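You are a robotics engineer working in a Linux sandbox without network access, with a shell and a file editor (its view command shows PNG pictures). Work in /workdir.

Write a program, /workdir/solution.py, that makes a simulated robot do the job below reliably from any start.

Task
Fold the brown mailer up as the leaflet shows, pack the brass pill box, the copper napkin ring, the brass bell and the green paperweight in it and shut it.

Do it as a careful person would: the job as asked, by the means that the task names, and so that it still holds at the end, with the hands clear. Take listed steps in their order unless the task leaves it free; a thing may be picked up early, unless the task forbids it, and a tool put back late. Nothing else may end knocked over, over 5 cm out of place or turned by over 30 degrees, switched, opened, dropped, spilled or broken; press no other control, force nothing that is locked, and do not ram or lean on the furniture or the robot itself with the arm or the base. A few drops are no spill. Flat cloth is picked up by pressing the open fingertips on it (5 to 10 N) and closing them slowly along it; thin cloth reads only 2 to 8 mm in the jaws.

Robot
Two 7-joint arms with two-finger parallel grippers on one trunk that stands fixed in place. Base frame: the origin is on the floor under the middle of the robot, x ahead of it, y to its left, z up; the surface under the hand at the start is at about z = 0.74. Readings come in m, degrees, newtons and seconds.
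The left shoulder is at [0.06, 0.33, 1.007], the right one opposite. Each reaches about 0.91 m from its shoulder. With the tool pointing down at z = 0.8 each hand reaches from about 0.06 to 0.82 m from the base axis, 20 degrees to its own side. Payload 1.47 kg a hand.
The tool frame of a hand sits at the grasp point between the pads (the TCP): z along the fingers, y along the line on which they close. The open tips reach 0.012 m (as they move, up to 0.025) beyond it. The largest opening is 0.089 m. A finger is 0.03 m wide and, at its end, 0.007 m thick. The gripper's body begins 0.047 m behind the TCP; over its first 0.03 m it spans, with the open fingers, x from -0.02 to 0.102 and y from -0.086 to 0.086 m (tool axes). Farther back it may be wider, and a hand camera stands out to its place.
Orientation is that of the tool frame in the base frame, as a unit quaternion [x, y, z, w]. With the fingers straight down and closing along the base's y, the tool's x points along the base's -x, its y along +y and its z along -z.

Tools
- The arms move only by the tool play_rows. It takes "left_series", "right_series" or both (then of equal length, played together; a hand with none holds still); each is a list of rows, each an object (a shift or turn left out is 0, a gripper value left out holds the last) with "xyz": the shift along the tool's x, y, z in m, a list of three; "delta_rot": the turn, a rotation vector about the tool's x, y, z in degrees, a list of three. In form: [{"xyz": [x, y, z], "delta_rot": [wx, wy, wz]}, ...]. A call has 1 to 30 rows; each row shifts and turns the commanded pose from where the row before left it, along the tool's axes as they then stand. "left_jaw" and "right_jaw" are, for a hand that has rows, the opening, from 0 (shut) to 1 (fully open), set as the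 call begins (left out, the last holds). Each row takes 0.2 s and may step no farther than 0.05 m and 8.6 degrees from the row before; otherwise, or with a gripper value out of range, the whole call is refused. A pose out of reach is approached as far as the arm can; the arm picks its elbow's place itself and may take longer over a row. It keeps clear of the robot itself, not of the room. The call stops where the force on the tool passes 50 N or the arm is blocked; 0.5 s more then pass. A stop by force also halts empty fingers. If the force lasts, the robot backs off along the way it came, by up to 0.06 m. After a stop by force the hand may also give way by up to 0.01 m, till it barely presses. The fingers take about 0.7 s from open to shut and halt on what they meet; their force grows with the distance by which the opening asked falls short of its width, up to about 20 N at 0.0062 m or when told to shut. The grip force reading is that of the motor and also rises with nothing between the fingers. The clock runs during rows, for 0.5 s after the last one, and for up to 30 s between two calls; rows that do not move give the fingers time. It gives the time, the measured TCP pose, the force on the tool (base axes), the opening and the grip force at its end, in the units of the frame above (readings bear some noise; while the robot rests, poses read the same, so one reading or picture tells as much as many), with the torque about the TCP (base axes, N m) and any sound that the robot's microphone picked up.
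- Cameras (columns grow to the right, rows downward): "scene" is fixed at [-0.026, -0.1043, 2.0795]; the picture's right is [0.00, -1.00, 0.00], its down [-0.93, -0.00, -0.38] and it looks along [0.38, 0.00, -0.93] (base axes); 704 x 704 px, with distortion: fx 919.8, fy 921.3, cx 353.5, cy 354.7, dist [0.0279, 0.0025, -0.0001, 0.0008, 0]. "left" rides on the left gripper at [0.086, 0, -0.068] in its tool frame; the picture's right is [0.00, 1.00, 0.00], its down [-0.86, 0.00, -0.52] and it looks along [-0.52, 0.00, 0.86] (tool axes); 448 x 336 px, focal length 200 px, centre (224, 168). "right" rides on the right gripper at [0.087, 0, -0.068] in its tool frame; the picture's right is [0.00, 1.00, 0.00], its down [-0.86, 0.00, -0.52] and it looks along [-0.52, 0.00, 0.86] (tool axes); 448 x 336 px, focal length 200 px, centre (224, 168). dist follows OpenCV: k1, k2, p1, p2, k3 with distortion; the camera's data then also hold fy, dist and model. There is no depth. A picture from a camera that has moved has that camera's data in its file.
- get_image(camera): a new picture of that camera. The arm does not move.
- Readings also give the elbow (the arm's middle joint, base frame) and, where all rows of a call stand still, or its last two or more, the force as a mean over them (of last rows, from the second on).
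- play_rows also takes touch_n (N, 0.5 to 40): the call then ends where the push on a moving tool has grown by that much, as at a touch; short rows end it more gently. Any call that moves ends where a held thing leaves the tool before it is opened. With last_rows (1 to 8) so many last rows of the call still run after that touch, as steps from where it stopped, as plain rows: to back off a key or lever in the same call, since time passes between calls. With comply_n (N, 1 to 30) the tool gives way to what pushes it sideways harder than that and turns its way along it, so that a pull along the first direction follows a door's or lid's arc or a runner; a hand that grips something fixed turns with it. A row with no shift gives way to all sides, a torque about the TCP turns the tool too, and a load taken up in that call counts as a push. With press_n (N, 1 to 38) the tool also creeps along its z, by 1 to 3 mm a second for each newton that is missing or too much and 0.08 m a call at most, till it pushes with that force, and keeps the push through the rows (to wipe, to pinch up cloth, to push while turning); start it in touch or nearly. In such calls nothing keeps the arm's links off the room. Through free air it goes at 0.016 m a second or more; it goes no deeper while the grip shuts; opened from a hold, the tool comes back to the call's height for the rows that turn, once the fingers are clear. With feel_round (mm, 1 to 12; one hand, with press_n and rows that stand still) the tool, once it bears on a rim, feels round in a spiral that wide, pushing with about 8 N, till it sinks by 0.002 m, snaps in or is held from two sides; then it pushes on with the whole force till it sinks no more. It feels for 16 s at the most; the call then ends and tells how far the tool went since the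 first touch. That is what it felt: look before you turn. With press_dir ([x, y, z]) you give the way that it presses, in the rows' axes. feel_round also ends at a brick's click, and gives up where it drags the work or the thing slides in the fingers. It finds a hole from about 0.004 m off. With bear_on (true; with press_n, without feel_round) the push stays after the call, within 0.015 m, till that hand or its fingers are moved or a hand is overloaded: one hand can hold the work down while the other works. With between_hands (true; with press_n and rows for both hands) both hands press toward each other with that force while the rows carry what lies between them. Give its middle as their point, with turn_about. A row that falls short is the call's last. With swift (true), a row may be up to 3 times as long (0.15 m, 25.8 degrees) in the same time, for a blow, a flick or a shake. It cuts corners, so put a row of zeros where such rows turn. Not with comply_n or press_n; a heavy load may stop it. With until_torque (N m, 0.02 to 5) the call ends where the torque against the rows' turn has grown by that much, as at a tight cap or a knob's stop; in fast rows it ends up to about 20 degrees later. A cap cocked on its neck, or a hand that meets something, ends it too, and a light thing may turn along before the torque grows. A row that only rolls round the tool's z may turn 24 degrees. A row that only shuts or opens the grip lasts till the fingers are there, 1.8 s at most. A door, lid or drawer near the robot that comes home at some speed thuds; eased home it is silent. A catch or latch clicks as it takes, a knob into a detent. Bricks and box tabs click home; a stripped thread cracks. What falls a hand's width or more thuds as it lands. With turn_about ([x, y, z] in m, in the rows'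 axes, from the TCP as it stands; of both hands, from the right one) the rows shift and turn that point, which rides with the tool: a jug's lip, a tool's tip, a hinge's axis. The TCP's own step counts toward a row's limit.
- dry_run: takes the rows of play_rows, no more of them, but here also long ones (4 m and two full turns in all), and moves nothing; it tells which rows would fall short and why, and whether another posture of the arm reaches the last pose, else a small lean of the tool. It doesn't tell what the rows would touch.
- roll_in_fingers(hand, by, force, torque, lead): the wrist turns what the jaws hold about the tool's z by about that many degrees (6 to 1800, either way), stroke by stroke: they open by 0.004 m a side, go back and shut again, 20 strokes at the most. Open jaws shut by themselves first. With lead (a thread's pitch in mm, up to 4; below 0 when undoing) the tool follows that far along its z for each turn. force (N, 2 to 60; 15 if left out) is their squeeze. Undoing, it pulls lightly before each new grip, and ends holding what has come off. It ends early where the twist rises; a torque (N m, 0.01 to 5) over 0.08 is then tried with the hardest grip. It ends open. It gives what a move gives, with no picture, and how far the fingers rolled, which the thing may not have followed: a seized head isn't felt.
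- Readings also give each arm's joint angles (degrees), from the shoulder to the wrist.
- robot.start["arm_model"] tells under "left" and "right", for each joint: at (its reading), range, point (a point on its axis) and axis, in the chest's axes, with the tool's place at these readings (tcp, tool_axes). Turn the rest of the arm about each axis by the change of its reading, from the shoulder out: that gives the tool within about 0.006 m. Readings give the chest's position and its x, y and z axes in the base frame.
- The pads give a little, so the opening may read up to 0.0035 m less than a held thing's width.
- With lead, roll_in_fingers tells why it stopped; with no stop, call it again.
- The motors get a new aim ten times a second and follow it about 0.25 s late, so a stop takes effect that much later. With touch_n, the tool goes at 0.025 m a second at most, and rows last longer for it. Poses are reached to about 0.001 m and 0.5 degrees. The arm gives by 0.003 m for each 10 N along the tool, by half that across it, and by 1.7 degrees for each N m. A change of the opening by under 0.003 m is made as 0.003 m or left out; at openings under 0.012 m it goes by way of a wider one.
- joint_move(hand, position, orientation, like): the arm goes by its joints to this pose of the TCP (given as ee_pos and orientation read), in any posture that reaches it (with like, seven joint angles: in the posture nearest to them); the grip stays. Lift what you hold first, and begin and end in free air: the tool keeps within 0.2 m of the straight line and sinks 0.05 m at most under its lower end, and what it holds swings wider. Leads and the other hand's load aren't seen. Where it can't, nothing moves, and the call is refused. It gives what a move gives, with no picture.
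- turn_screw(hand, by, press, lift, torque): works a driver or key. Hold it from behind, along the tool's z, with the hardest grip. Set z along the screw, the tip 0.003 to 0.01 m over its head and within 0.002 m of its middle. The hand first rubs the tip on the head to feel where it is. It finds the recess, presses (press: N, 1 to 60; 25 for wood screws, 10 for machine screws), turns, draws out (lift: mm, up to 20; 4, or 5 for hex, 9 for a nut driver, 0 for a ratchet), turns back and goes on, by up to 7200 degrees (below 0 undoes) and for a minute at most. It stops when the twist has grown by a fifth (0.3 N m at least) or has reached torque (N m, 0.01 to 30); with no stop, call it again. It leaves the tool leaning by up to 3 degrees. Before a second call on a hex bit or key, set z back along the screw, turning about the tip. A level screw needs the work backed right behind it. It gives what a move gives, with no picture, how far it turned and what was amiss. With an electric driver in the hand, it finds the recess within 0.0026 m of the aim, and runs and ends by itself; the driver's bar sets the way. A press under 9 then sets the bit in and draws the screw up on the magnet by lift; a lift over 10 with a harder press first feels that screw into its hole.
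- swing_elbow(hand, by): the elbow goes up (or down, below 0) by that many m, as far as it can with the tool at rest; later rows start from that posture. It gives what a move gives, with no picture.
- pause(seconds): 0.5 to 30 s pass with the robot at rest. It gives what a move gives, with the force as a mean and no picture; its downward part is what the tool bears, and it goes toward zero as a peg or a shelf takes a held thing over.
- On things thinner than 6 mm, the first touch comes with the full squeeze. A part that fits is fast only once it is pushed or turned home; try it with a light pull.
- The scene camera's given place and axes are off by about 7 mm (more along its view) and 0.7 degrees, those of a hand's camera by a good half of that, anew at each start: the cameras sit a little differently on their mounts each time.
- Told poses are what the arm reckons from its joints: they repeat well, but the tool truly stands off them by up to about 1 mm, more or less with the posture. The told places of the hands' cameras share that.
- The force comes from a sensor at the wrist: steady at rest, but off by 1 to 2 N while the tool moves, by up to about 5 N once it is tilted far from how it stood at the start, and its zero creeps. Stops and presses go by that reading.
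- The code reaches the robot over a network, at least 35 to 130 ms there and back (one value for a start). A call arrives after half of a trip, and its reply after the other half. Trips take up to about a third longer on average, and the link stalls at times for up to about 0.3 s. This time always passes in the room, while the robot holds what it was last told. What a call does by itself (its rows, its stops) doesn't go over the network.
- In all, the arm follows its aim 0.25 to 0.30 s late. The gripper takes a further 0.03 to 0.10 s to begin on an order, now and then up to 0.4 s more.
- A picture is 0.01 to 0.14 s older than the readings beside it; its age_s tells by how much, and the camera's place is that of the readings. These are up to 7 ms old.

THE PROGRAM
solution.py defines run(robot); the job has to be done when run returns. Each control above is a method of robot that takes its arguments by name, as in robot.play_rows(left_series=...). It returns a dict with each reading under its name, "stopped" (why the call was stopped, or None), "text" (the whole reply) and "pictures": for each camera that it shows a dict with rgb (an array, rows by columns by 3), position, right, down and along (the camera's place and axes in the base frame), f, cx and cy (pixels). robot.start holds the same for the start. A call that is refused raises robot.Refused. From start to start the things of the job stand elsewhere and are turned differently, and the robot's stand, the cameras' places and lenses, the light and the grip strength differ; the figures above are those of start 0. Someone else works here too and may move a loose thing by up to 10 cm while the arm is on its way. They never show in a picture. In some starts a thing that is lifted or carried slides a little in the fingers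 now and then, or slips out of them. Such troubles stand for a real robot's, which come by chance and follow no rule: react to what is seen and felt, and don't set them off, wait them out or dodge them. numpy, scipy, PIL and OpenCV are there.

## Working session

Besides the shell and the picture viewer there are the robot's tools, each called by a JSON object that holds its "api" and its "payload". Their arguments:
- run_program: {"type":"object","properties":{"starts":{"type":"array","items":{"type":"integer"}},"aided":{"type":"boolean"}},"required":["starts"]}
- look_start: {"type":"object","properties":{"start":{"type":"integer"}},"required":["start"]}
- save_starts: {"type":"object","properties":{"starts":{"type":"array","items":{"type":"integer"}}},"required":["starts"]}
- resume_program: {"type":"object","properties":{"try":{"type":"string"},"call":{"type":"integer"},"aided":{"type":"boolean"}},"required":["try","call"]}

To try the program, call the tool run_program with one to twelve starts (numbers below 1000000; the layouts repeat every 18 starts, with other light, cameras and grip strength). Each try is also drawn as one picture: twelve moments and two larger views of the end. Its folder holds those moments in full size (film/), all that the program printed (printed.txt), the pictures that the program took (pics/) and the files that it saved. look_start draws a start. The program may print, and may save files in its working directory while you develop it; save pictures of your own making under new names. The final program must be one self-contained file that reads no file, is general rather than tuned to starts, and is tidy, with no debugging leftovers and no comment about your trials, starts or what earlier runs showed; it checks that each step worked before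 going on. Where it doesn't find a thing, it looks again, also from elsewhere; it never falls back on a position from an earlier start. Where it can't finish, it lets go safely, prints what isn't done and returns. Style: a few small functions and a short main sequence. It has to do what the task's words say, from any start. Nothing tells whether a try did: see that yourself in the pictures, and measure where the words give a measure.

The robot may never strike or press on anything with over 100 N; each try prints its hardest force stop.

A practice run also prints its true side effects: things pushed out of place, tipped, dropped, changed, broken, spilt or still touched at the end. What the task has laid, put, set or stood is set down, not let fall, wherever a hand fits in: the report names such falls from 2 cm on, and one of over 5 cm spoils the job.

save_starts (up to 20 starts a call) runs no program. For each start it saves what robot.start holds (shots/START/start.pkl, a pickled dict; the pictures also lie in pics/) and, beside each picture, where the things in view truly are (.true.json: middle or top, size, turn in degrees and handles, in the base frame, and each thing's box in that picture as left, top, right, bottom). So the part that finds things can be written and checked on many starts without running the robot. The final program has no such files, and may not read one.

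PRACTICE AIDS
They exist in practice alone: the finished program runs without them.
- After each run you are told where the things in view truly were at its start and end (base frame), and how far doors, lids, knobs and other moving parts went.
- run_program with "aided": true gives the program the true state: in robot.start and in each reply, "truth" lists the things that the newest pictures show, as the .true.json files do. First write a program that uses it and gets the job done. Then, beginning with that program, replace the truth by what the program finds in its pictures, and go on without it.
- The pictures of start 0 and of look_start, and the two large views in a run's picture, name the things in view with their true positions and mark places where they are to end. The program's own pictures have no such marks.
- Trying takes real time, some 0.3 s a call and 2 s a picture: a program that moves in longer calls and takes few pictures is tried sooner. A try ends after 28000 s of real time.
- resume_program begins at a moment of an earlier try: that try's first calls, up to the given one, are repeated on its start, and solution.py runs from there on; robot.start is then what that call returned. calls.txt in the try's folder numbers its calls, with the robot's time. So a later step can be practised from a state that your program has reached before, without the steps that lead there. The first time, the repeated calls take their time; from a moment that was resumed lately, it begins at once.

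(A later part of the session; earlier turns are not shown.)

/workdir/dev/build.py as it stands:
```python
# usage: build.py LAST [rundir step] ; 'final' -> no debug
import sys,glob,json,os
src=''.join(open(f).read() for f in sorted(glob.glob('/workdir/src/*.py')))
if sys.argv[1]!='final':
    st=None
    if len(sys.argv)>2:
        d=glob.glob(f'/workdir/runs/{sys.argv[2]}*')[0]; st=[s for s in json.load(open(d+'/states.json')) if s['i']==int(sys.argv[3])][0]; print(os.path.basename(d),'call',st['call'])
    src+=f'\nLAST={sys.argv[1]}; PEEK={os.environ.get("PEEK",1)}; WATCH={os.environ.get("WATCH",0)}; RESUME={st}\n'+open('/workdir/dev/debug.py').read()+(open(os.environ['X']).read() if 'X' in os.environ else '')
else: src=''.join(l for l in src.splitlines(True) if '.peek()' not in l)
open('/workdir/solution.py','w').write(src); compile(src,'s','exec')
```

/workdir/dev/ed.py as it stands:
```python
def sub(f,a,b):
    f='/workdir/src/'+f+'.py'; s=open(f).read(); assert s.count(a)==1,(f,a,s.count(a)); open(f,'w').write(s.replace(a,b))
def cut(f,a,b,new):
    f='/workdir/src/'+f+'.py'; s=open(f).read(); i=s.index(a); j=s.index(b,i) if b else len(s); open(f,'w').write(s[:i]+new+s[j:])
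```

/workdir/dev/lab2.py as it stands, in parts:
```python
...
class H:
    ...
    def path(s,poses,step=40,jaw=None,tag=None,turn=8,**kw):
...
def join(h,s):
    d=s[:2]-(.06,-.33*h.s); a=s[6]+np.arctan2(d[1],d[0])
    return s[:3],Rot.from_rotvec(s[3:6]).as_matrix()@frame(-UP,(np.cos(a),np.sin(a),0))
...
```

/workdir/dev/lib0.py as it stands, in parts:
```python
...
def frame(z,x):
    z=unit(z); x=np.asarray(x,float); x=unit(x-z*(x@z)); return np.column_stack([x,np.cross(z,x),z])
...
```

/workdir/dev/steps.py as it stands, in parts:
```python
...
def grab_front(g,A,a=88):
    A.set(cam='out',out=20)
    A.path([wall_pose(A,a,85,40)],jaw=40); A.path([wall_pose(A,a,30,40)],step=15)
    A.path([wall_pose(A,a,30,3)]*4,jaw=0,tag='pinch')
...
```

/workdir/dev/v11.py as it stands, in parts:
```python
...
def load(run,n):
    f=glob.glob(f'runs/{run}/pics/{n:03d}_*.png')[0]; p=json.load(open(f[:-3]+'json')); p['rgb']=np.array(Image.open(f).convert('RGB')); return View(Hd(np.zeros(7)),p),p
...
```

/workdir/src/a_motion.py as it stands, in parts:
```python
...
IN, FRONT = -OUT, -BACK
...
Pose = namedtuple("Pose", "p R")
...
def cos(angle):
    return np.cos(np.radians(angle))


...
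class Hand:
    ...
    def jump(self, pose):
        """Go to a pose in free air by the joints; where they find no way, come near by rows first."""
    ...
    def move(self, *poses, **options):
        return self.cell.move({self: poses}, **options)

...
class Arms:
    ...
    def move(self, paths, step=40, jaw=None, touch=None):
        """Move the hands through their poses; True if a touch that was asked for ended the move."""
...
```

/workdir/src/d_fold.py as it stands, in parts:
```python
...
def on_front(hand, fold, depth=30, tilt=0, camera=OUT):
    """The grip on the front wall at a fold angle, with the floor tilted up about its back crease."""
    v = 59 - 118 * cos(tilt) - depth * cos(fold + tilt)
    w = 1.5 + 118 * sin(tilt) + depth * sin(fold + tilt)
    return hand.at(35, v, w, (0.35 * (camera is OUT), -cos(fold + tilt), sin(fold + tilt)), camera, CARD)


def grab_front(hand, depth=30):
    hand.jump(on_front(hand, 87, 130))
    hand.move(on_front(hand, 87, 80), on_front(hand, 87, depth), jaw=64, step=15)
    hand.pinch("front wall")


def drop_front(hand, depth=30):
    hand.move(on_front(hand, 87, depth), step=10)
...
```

```bash
cd /workdir && ls runs/103_start63 runs/103_start63/pics | head -16; cat > dev/inbox.py <<'E'
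import sys,glob,json,cv2,numpy as np
ims=[]
for d in sorted(glob.glob('/workdir/runs/%s_*'%sys.argv[1])):
    pick=None
    for f in sorted(glob.glob(d+'/pics/*.json')):
        if 'scene' in f or 'true' in f: continue
        j=json.load(open(f)); p=j.get('position')
        if p and abs(p[1])<0.05 and 0.93<p[2]<0.99 and 0.38<p[0]<0.48: pick=f
    im=cv2.imread(pick[:-5]+'.png')[10:200,70:380].copy() if pick else np.zeros((190,310,3),np.uint8)
    cv2.putText(im,d[-7:],(4,184),0,.5,(255,255,255)); ims.append(im)
ims+=[ims[0]*0]*(-len(ims)%4)
cv2.imwrite('/tmp/m.png',np.vstack([np.hstack(ims[i:i+4]) for i in range(0,len(ims),4)]))
E
python3 dev/inbox.py 103; head -5 runs/103_start63/calls.txt | cut -c1-200
```

```text
runs/103_start63:
calls.txt
film
film.png
pics
printed.txt
solution.py

runs/103_start63/pics:
000_left.json
000_left.png
000_right.json
000_right.png
000_scene.json
000_scene.png
004_left.json
1 0.8 s play_rows
2 2.5 s joint_move
3 4.2 s joint_move
4 4.3 s get_image
5 4.4 s get_image
```

View /tmp/m.png

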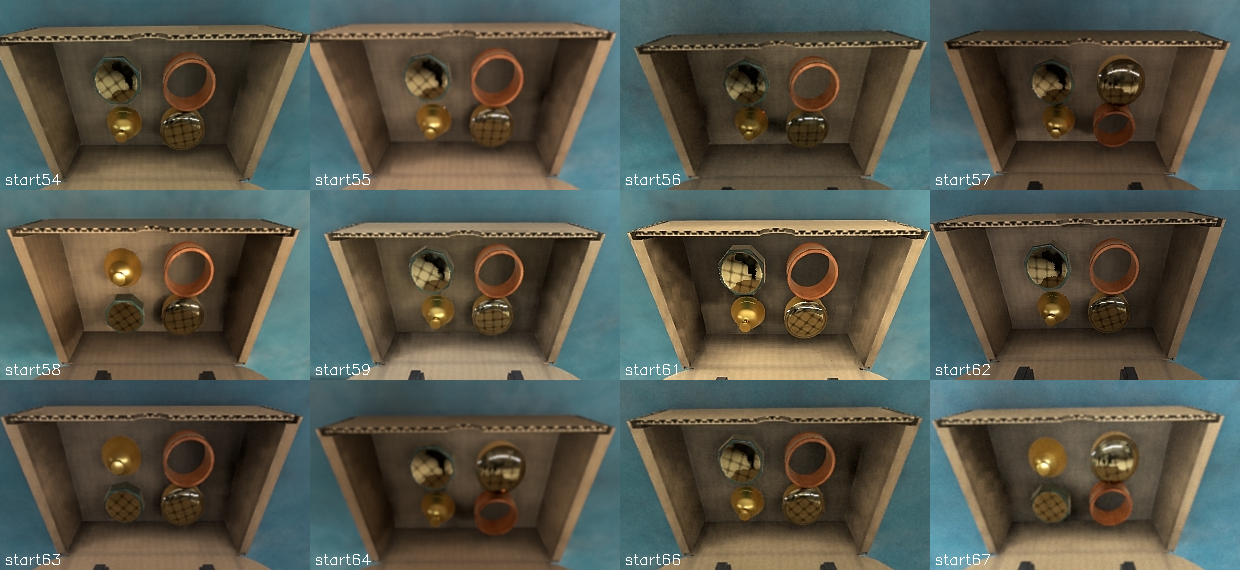

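View /workdir/runs/103_start63/film.png

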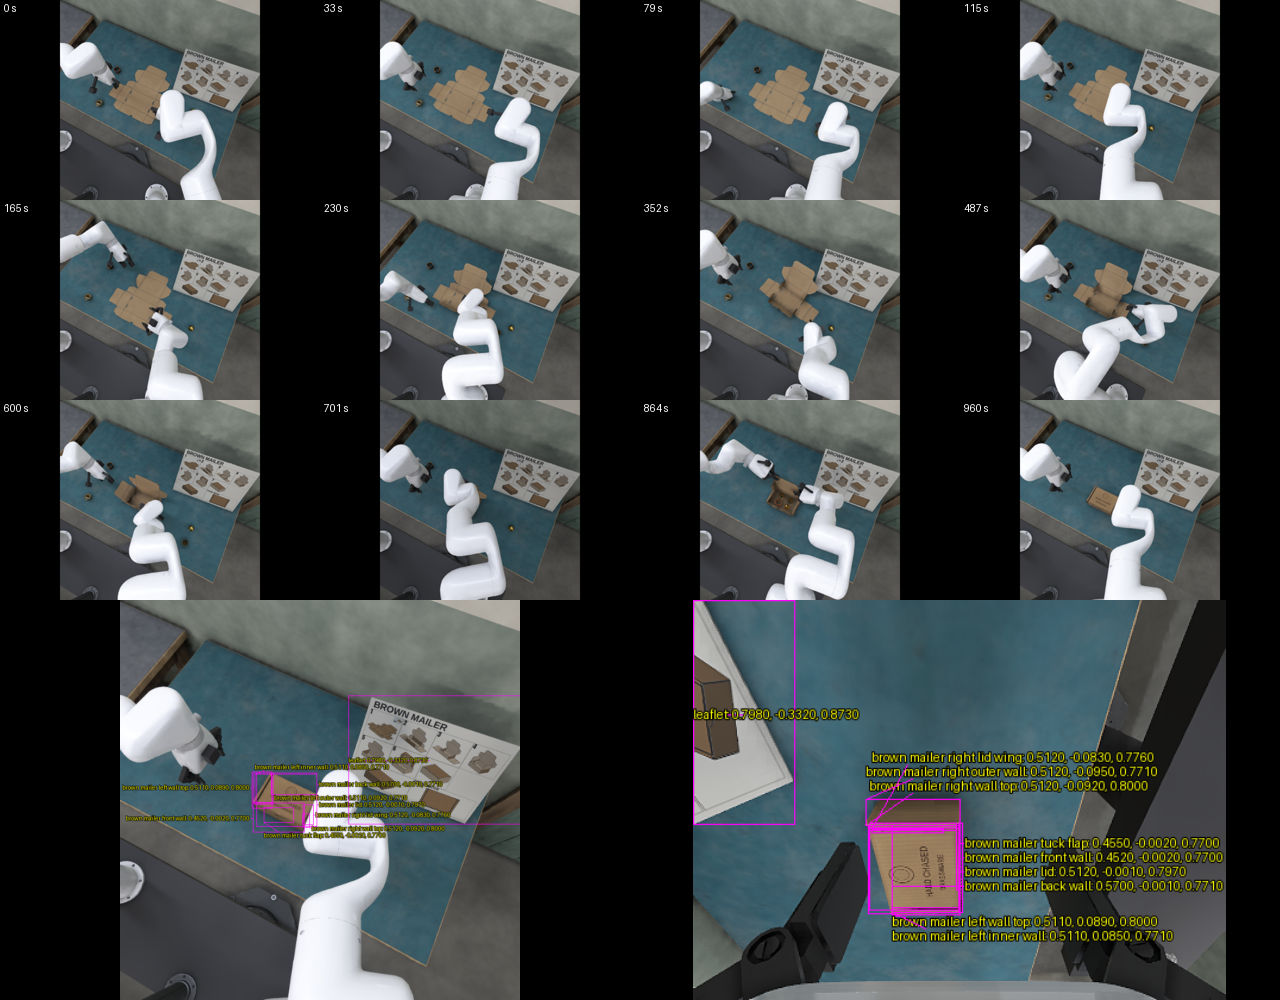

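```bash
cd /workdir && cp solution.py dev/final_103.py && cp -r src dev/src_103 && cat > /tmp/c.py <<'E'
import glob,json,sys,os
for d in ('runs/103_start54','runs/103_start59'):
    out=[]
    for f in sorted(glob.glob(d+'/pics/*.json')):
        if 'scene' in f: continue
        j=json.load(open(f)); p=j.get('position'); a=j.get('along')
        if abs(p[1])>.3 and int(os.path.basename(f)[:3])>300: out.append('%s(%d,%d,%d)'%(os.path.basename(f)[:5],*[x*1000 for x in p]))
    print(d,' '.join(out))
E
python3 /tmp/c.py; PEEK=1 python3 dev/build.py 7
```

```text
runs/103_start54 353_l(381,338,980) 359_l(380,339,980) 361_l(380,338,1070) 394_l(448,317,1090) 395_r(449,-317,1092) 424_r(409,-372,982) 426_r(359,-305,858) 452_r(508,-361,982) 477_l(620,341,979) 518_l(448,316,1090) 519_r(449,-318,1093) 522_l(624,340,980)
runs/103_start59 342_r(354,-324,981) 348_r(350,-324,983) 350_r(350,-324,1072) 383_l(448,316,1090) 384_r(448,-317,1093) 416_r(524,-341,982) 441_l(531,332,981) 466_l(632,341,980)
```

{"api": "run_program", "payload": {"starts": [63], "aided": true}}

```text
start 63: the program ran to its end; ended at 312 s after 206 calls; force stops 0; side effects: none; picture: runs/104_start63/film.png
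truly, at the start (base frame, m): brown mailer middle [0.503, 0.032, 0.741], turned -90.0 degrees; brass pill box middle [0.368, 0.261, 0.751], turned -66.0 degrees; brown mailer inside top [0.507, 0.032, 0.743], turned -90.0 degrees; copper napkin ring middle [0.635, 0.288, 0.753], turned 90.0 degrees; brass bell middle [0.603, -0.317, 0.756], turned -58.0 degrees; green paperweight middle [0.495, -0.286, 0.749], turned -23.0 degrees; brown mailer left outer wall middle [0.502, 0.154, 0.741], turned to -0.0 degrees (shut 90.0, open 0.0); brown mailer left wall top middle [0.502, 0.186, 0.741], turned to 0.0 degrees (shut 90.0, open 0.0); brown mailer left front ear middle [0.416, 0.147, 0.741], turned to -0.0 degrees (shut 90.0, open 0.0); brown mailer left inner wall middle [0.502, 0.218, 0.741], turned to 0.0 degrees (shut 90.0, open 0.0); brown mailer left back ear middle [0.589, 0.148, 0.741], turned to 0.0 degrees (shut 90.0, open 0.0); brown mailer front wall middle [0.415, 0.031, 0.741], turned to 0.0 degrees (shut 90.0, open 0.0); brown mailer back wall middle [0.591, 0.032, 0.741], turned to -0.0 degrees (shut 90.0, open 0.0); brown mailer right inner wall middle [0.504, -0.155, 0.741], turned to 0.0 degrees (shut 90.0, open 0.0); brown mailer right front ear middle [0.417, -0.085, 0.741], turned to -0.0 degrees (shut 90.0, open 0.0); brown mailer right wall top middle [0.504, -0.123, 0.741], turned to 0.0 degrees (shut 90.0, open 0.0)
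truly, at the end (base frame, m): brown mailer middle [0.505, 0.0, 0.741], turned -90.0 degrees; brass pill box middle [0.37, 0.351, 0.751], turned -50.0 degrees; brown mailer inside top [0.509, 0.0, 0.743], turned -90.0 degrees; copper napkin ring middle [0.638, 0.351, 0.753], turned 96.0 degrees; brass bell middle [0.603, -0.317, 0.756], turned -58.0 degrees; green paperweight middle [0.496, -0.352, 0.749], turned -32.0 degrees; brown mailer right inner wall middle [0.505, -0.163, 0.803], turned to 1.4 degrees (shut 90.0, open 0.0); brown mailer right wall top middle [0.505, -0.14, 0.782], turned to 1.3 degrees (shut 90.0, open 0.0); brown mailer left front ear middle [0.459, 0.091, 0.778], turned to 87.9 degrees (shut 90.0, open 0.0); brown mailer right front ear middle [0.458, -0.09, 0.778], turned to 88.1 degrees (shut 90.0, open 0.0); brown mailer right outer wall middle [0.505, -0.115, 0.76], turned to 40.6 degrees (shut 90.0, open 0.0); brown mailer left inner wall middle [0.506, 0.187, 0.742], turned to -0.0 degrees (shut 90.0, open 0.0); brown mailer left lid wing middle [0.625, 0.102, 0.842], turned to 20.2 degrees (shut 90.0, open 0.0); brown mailer left wall top middle [0.506, 0.155, 0.742], turned to 0.0 degrees (shut 90.0, open 0.0); brown mailer left back ear middle [0.56, 0.092, 0.779], turned to 84.4 degrees (shut 90.0, open 0.0); brown mailer right back ear middle [0.559, -0.092, 0.779], turned to 85.0 degrees (shut 90.0, open 0.0)
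truly, parts that move: brown mailer left outer wall turns from 90 (shut) to 0 (open) degrees: -0 at the start, -0 to 0.2 on the way, 0 at the end; brown mailer left wall top turns from 90 (shut) to 0 (open) degrees: 0 at the start, 0 to 0.1 on the way, 0 at the end; brown mailer left front ear turns from 90 (shut) to 0 (open) degrees: -0 at the start, -0.1 to 172 on the way, 87.9 at the end; brown mailer left inner wall turns from 90 (shut) to 0 (open) degrees: 0 at the start, 0 to 0 on the way, -0 at the end; brown mailer left back ear turns from 90 (shut) to 0 (open) degrees: 0 at the start, 0 to 166.8 on the way, 84.4 at the end; brown mailer front wall turns from 90 (shut) to 0 (open) degrees: 0 at the start, -0.4 to 87.2 on the way, 65.3 at the end; brown mailer back wall turns from 90 (shut) to 0 (open) degrees: -0 at the start, -0.1 to 60.2 on the way, 53.8 at the end; brown mailer right inner wall turns from 90 (shut) to 0 (open) degrees: 0 at the start, 0 to 4.8 on the way, 1.4 at the end
ok up to 7 t 311.6
```

```bash
cd /workdir && cp dev/final_103.py solution.py; grep SEE runs/104_start63/log.txt | tail -6 | cut -c1-200; dev/L 104_start63 7 | sed 's/J\[[^]]*\]//g' | grep -v look_from | cut -c1-170 | head -40
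```

```text
  SEE [460.1   4.5 740. ] -89.1 err [-0.5 -0.9] -0.1 tilt 0 q1666/1771 
  SEE [460.8   4.6 740. ] -89.2 err [-0.6 -1.1] -0.2 tilt 0 q1596/1719 llw=30/
  SEE [500.5  -0.6 740. ] -90.1 err [-0.4 -0.6] -0.1 tilt 0 q1290/1684 fw=66/ bw=53/ llw=21/20
  SEE [500.2  -0.7 740. ] -90.2 err [-1.3 -0.8] -0.2 tilt 0 q1160/1646 fw=55/55 bw=54/55 l=0/3 lfe=92/88 lbe=90/85 llw=21/20
  SEE [500.9  -0.6 740. ] -90.2 err [-0.4 -1.1] -0.2 tilt 0 q1230/1666 fw=55/ bw=53/ lfe=91/88 lbe=89/85 llw=21/20 rfe=90/88 rbe=87/85
  SEE [504.6   0.8 740. ] -90.3 err [-0.8 -0.4] -0.3 tilt 0 q1189/1623 fw=66/ bw=53/ lfe=90/88 lbe=88/84 llw=21/20 rfe=92/88 rbe=89/85 row=42/41
== 7 raise the right wall call 189 t 282.0
  190 raise_side jm R [235.5 -0.3 122.2] F[0. -0.7 -0.8] op88.8/0    
  191 grab_front jm L [39.1 -66.6 143. ] F[-0.4 0.8 -0.2] op88.8/0    
  192 grab_front  L [36.9 -60.7 35.4] F[0. 0.3 0. ] op64.0/0    
  193 grab_front  L [34.4 -58.8 35.6] F[0. 1. 6.9] op3.2/25    
  194 raise_side  L [34.9 -60.9 58.1] F[0.1 0.9 -0.3] op2.7/25    
  195 raise_side  R [184.3 -23.5 20.2] F[3.9 0. -0.7] op50.8/1    
  196 raise_side  L [35.7 -58.8 35.4] F[5. -4. 15.6] op3.2/25  | R [180.7 -22.5 23.2] F[3. -0.5 -0.7] op50.5/1    
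  197 raise_side  L [34.9 -58. 35.1] F[3. -1.5 11.9] op3.2/26  | R [68.1 -0.6 81.6] F[0.9 -0.8 -0.1] op50.0/1    
  198 raise_side  L [34.7 -57.9 35. ] F[3.6 -1.4 11.7] op3.2/26  | R [203.8 -0.2 123. ] F[0.1 -0.3 -1. ] op50.0/0    
  199 drop_front  L [34.5 -58.5 35. ] F[1. 1. 4.] op2.7/26    
  200 drop_front  L [36. -59.7 39.3] F[-0.1 0.5 -0.5] op64.5/0    
  201 drop_front  L [36.6 -66. 135.7] F[-0.3 0.3 -0.6] op64.5/0    
  SEE [504.6   0.8 740. ] -90.3 err [-0.8 -0.4] -0.3 tilt 0 q1189/1623 fw=66/ bw=53/ lfe=90/88 lbe=88/84 llw=21/20 rfe=92/88 rbe=89/85 row=42/41
```

```bash
cd /workdir && awk '$2>265 && $2<440' runs/103_start63/calls.txt | grep -v "joint_move$" | awk '{printf "%s:%s%s ",$1,substr($4,1,1),(NF>4?"*":"")}'; echo; awk '$2>265 && $2<440 && NF>4' runs/103_start63/calls.txt | cut -c1-160; cat dev/pp.py dev/v11.py | head -40
```

```text
181:p 182:p 183:p 184:p 185:p 186:p 187:p 188:p 189:p 192:g 193:g 196:p 197:p 198:p 199:p 200:p 201:p 202:p 203:p 204:p 205:p 206:p 209:g 210:g 211:p 214:g 215:g 216:p 219:g 220:g 221:p 224:g 225:g 226:p 229:g 230:g 232:p 233:g 234:p 235:g 236:p 237:p 238:p 239:p 240:p 241:p 242:p 243:p 244:p 245:p 246:p 249:g 250:g 253:p 254:p 255:p 256:p 257:p 258:p 261:g 262:g 265:p 266:p 267:p 268:p 269:p 270:p 271:p 272:p 273:p 274:p 275:p 278:g 279:g 280:p 283:g 284:g 285:p 288:g 289:g 290:p 293:g 294:g 295:p 
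import sys,glob
from PIL import Image,ImageDraw
# pp.py run cols scale n1 n2 ...
d=glob.glob('/workdir/runs/'+sys.argv[1])[0]; c=int(sys.argv[2]); s=float(sys.argv[3]); ims=[]
for n in sys.argv[4:]:
    f=glob.glob(f'{d}/pics/{int(n):03d}_*.png')[0]; im=Image.open(f).convert('RGB'); ImageDraw.Draw(im).text((5,5),f.split('/')[-1],fill=(255,255,0)); ims.append(im)
w,h=ims[0].size; M=Image.new('RGB',(w*c,h*((len(ims)+c-1)//c)))
for i,im in enumerate(ims): M.paste(im,(i%c*w,i//c*h))
M.resize((int(M.width*s),int(M.height*s))).save('/tmp/m.png')
import sys; sys.path.insert(0,'dev')
from v7 import *
from PIL import Image
def load(run,n):
    f=glob.glob(f'runs/{run}/pics/{n:03d}_*.png')[0]; p=json.load(open(f[:-3]+'json')); p['rgb']=np.array(Image.open(f).convert('RGB')); return View(Hd(np.zeros(7)),p),p
if __name__=='__main__':
  m=Mailer(508,-8,740,-89).folded({k:90 for k in PANELS if 'wing' not in k and k not in('floor','lid','tuck')})
  rows=[]
  for n in (394,398,403):
    v,p=load('096_start38',n)
    gaps = ndimage.label(bare(v, m, 11))[0]
    solid = (gaps == 0) | (np.bincount(gaps.ravel())[gaps] < 300)
    _, blobs, sizes, _ = cv2.connectedComponentsWithStats(opened(solid, 26))
    print(n,wares_in(v,m),sizes.tolist())
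    g=np.uint8(100*solid+150*opened(solid,26))[150:318,70:238]
    rows.append(np.hstack([p['rgb'],np.uint8(np.dstack([v.card,v.table,v.table]))*255,cv2.resize(np.dstack([g]*3),(336,336),interpolation=0)]))
  Image.fromarray(np.vstack(rows)).save('/tmp/m.png')
```

```bash
cd /workdir && python3 - <<'E'
import cv2,glob,numpy as np
R=[]
for d,ns in (('54',(353,355,359,361)),('59',(342,344,348,350))):
    row=[]
    for n in ns:
        f=glob.glob(f'runs/103_start{d}/pics/{n}_[lr]*.png'); im=cv2.imread(f[0]) if f else np.zeros((336,448,3),np.uint8)
        cv2.putText(im,f'{d}:{n}',(4,20),0,.6,(255,255,255)); row.append(im)
    R.append(np.hstack(row))
cv2.imwrite('/tmp/m.png',cv2.resize(np.vstack(R),None,fx=.8,fy=.8))
E
```

```text
(no output)
```

View /tmp/m.png

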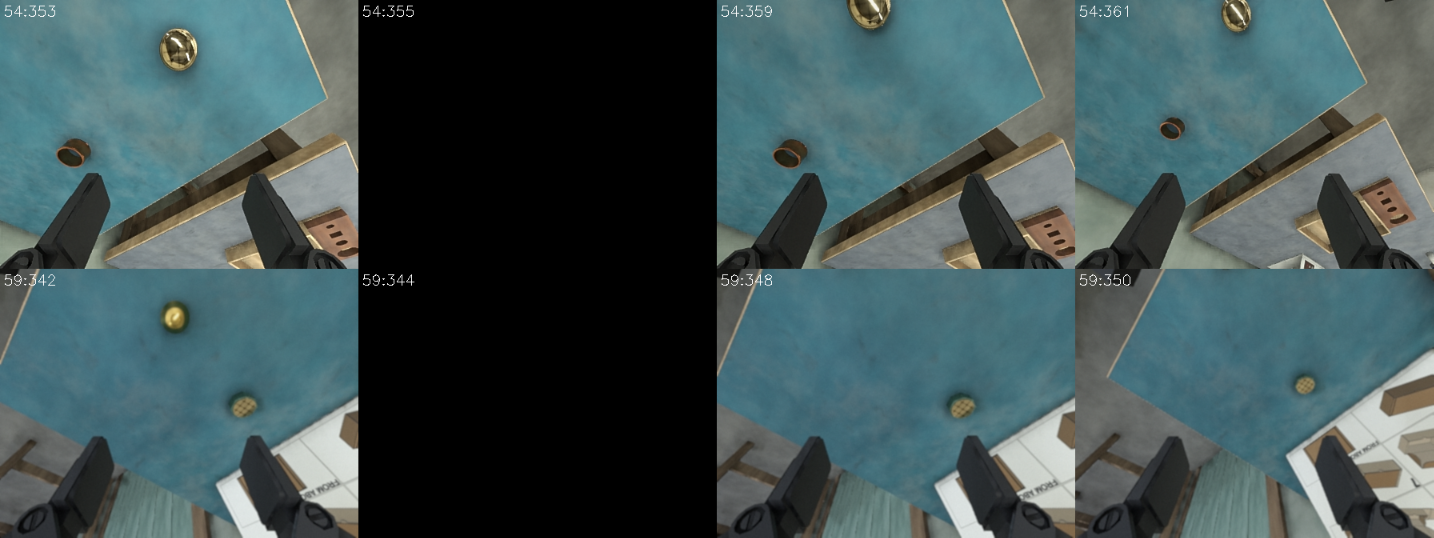

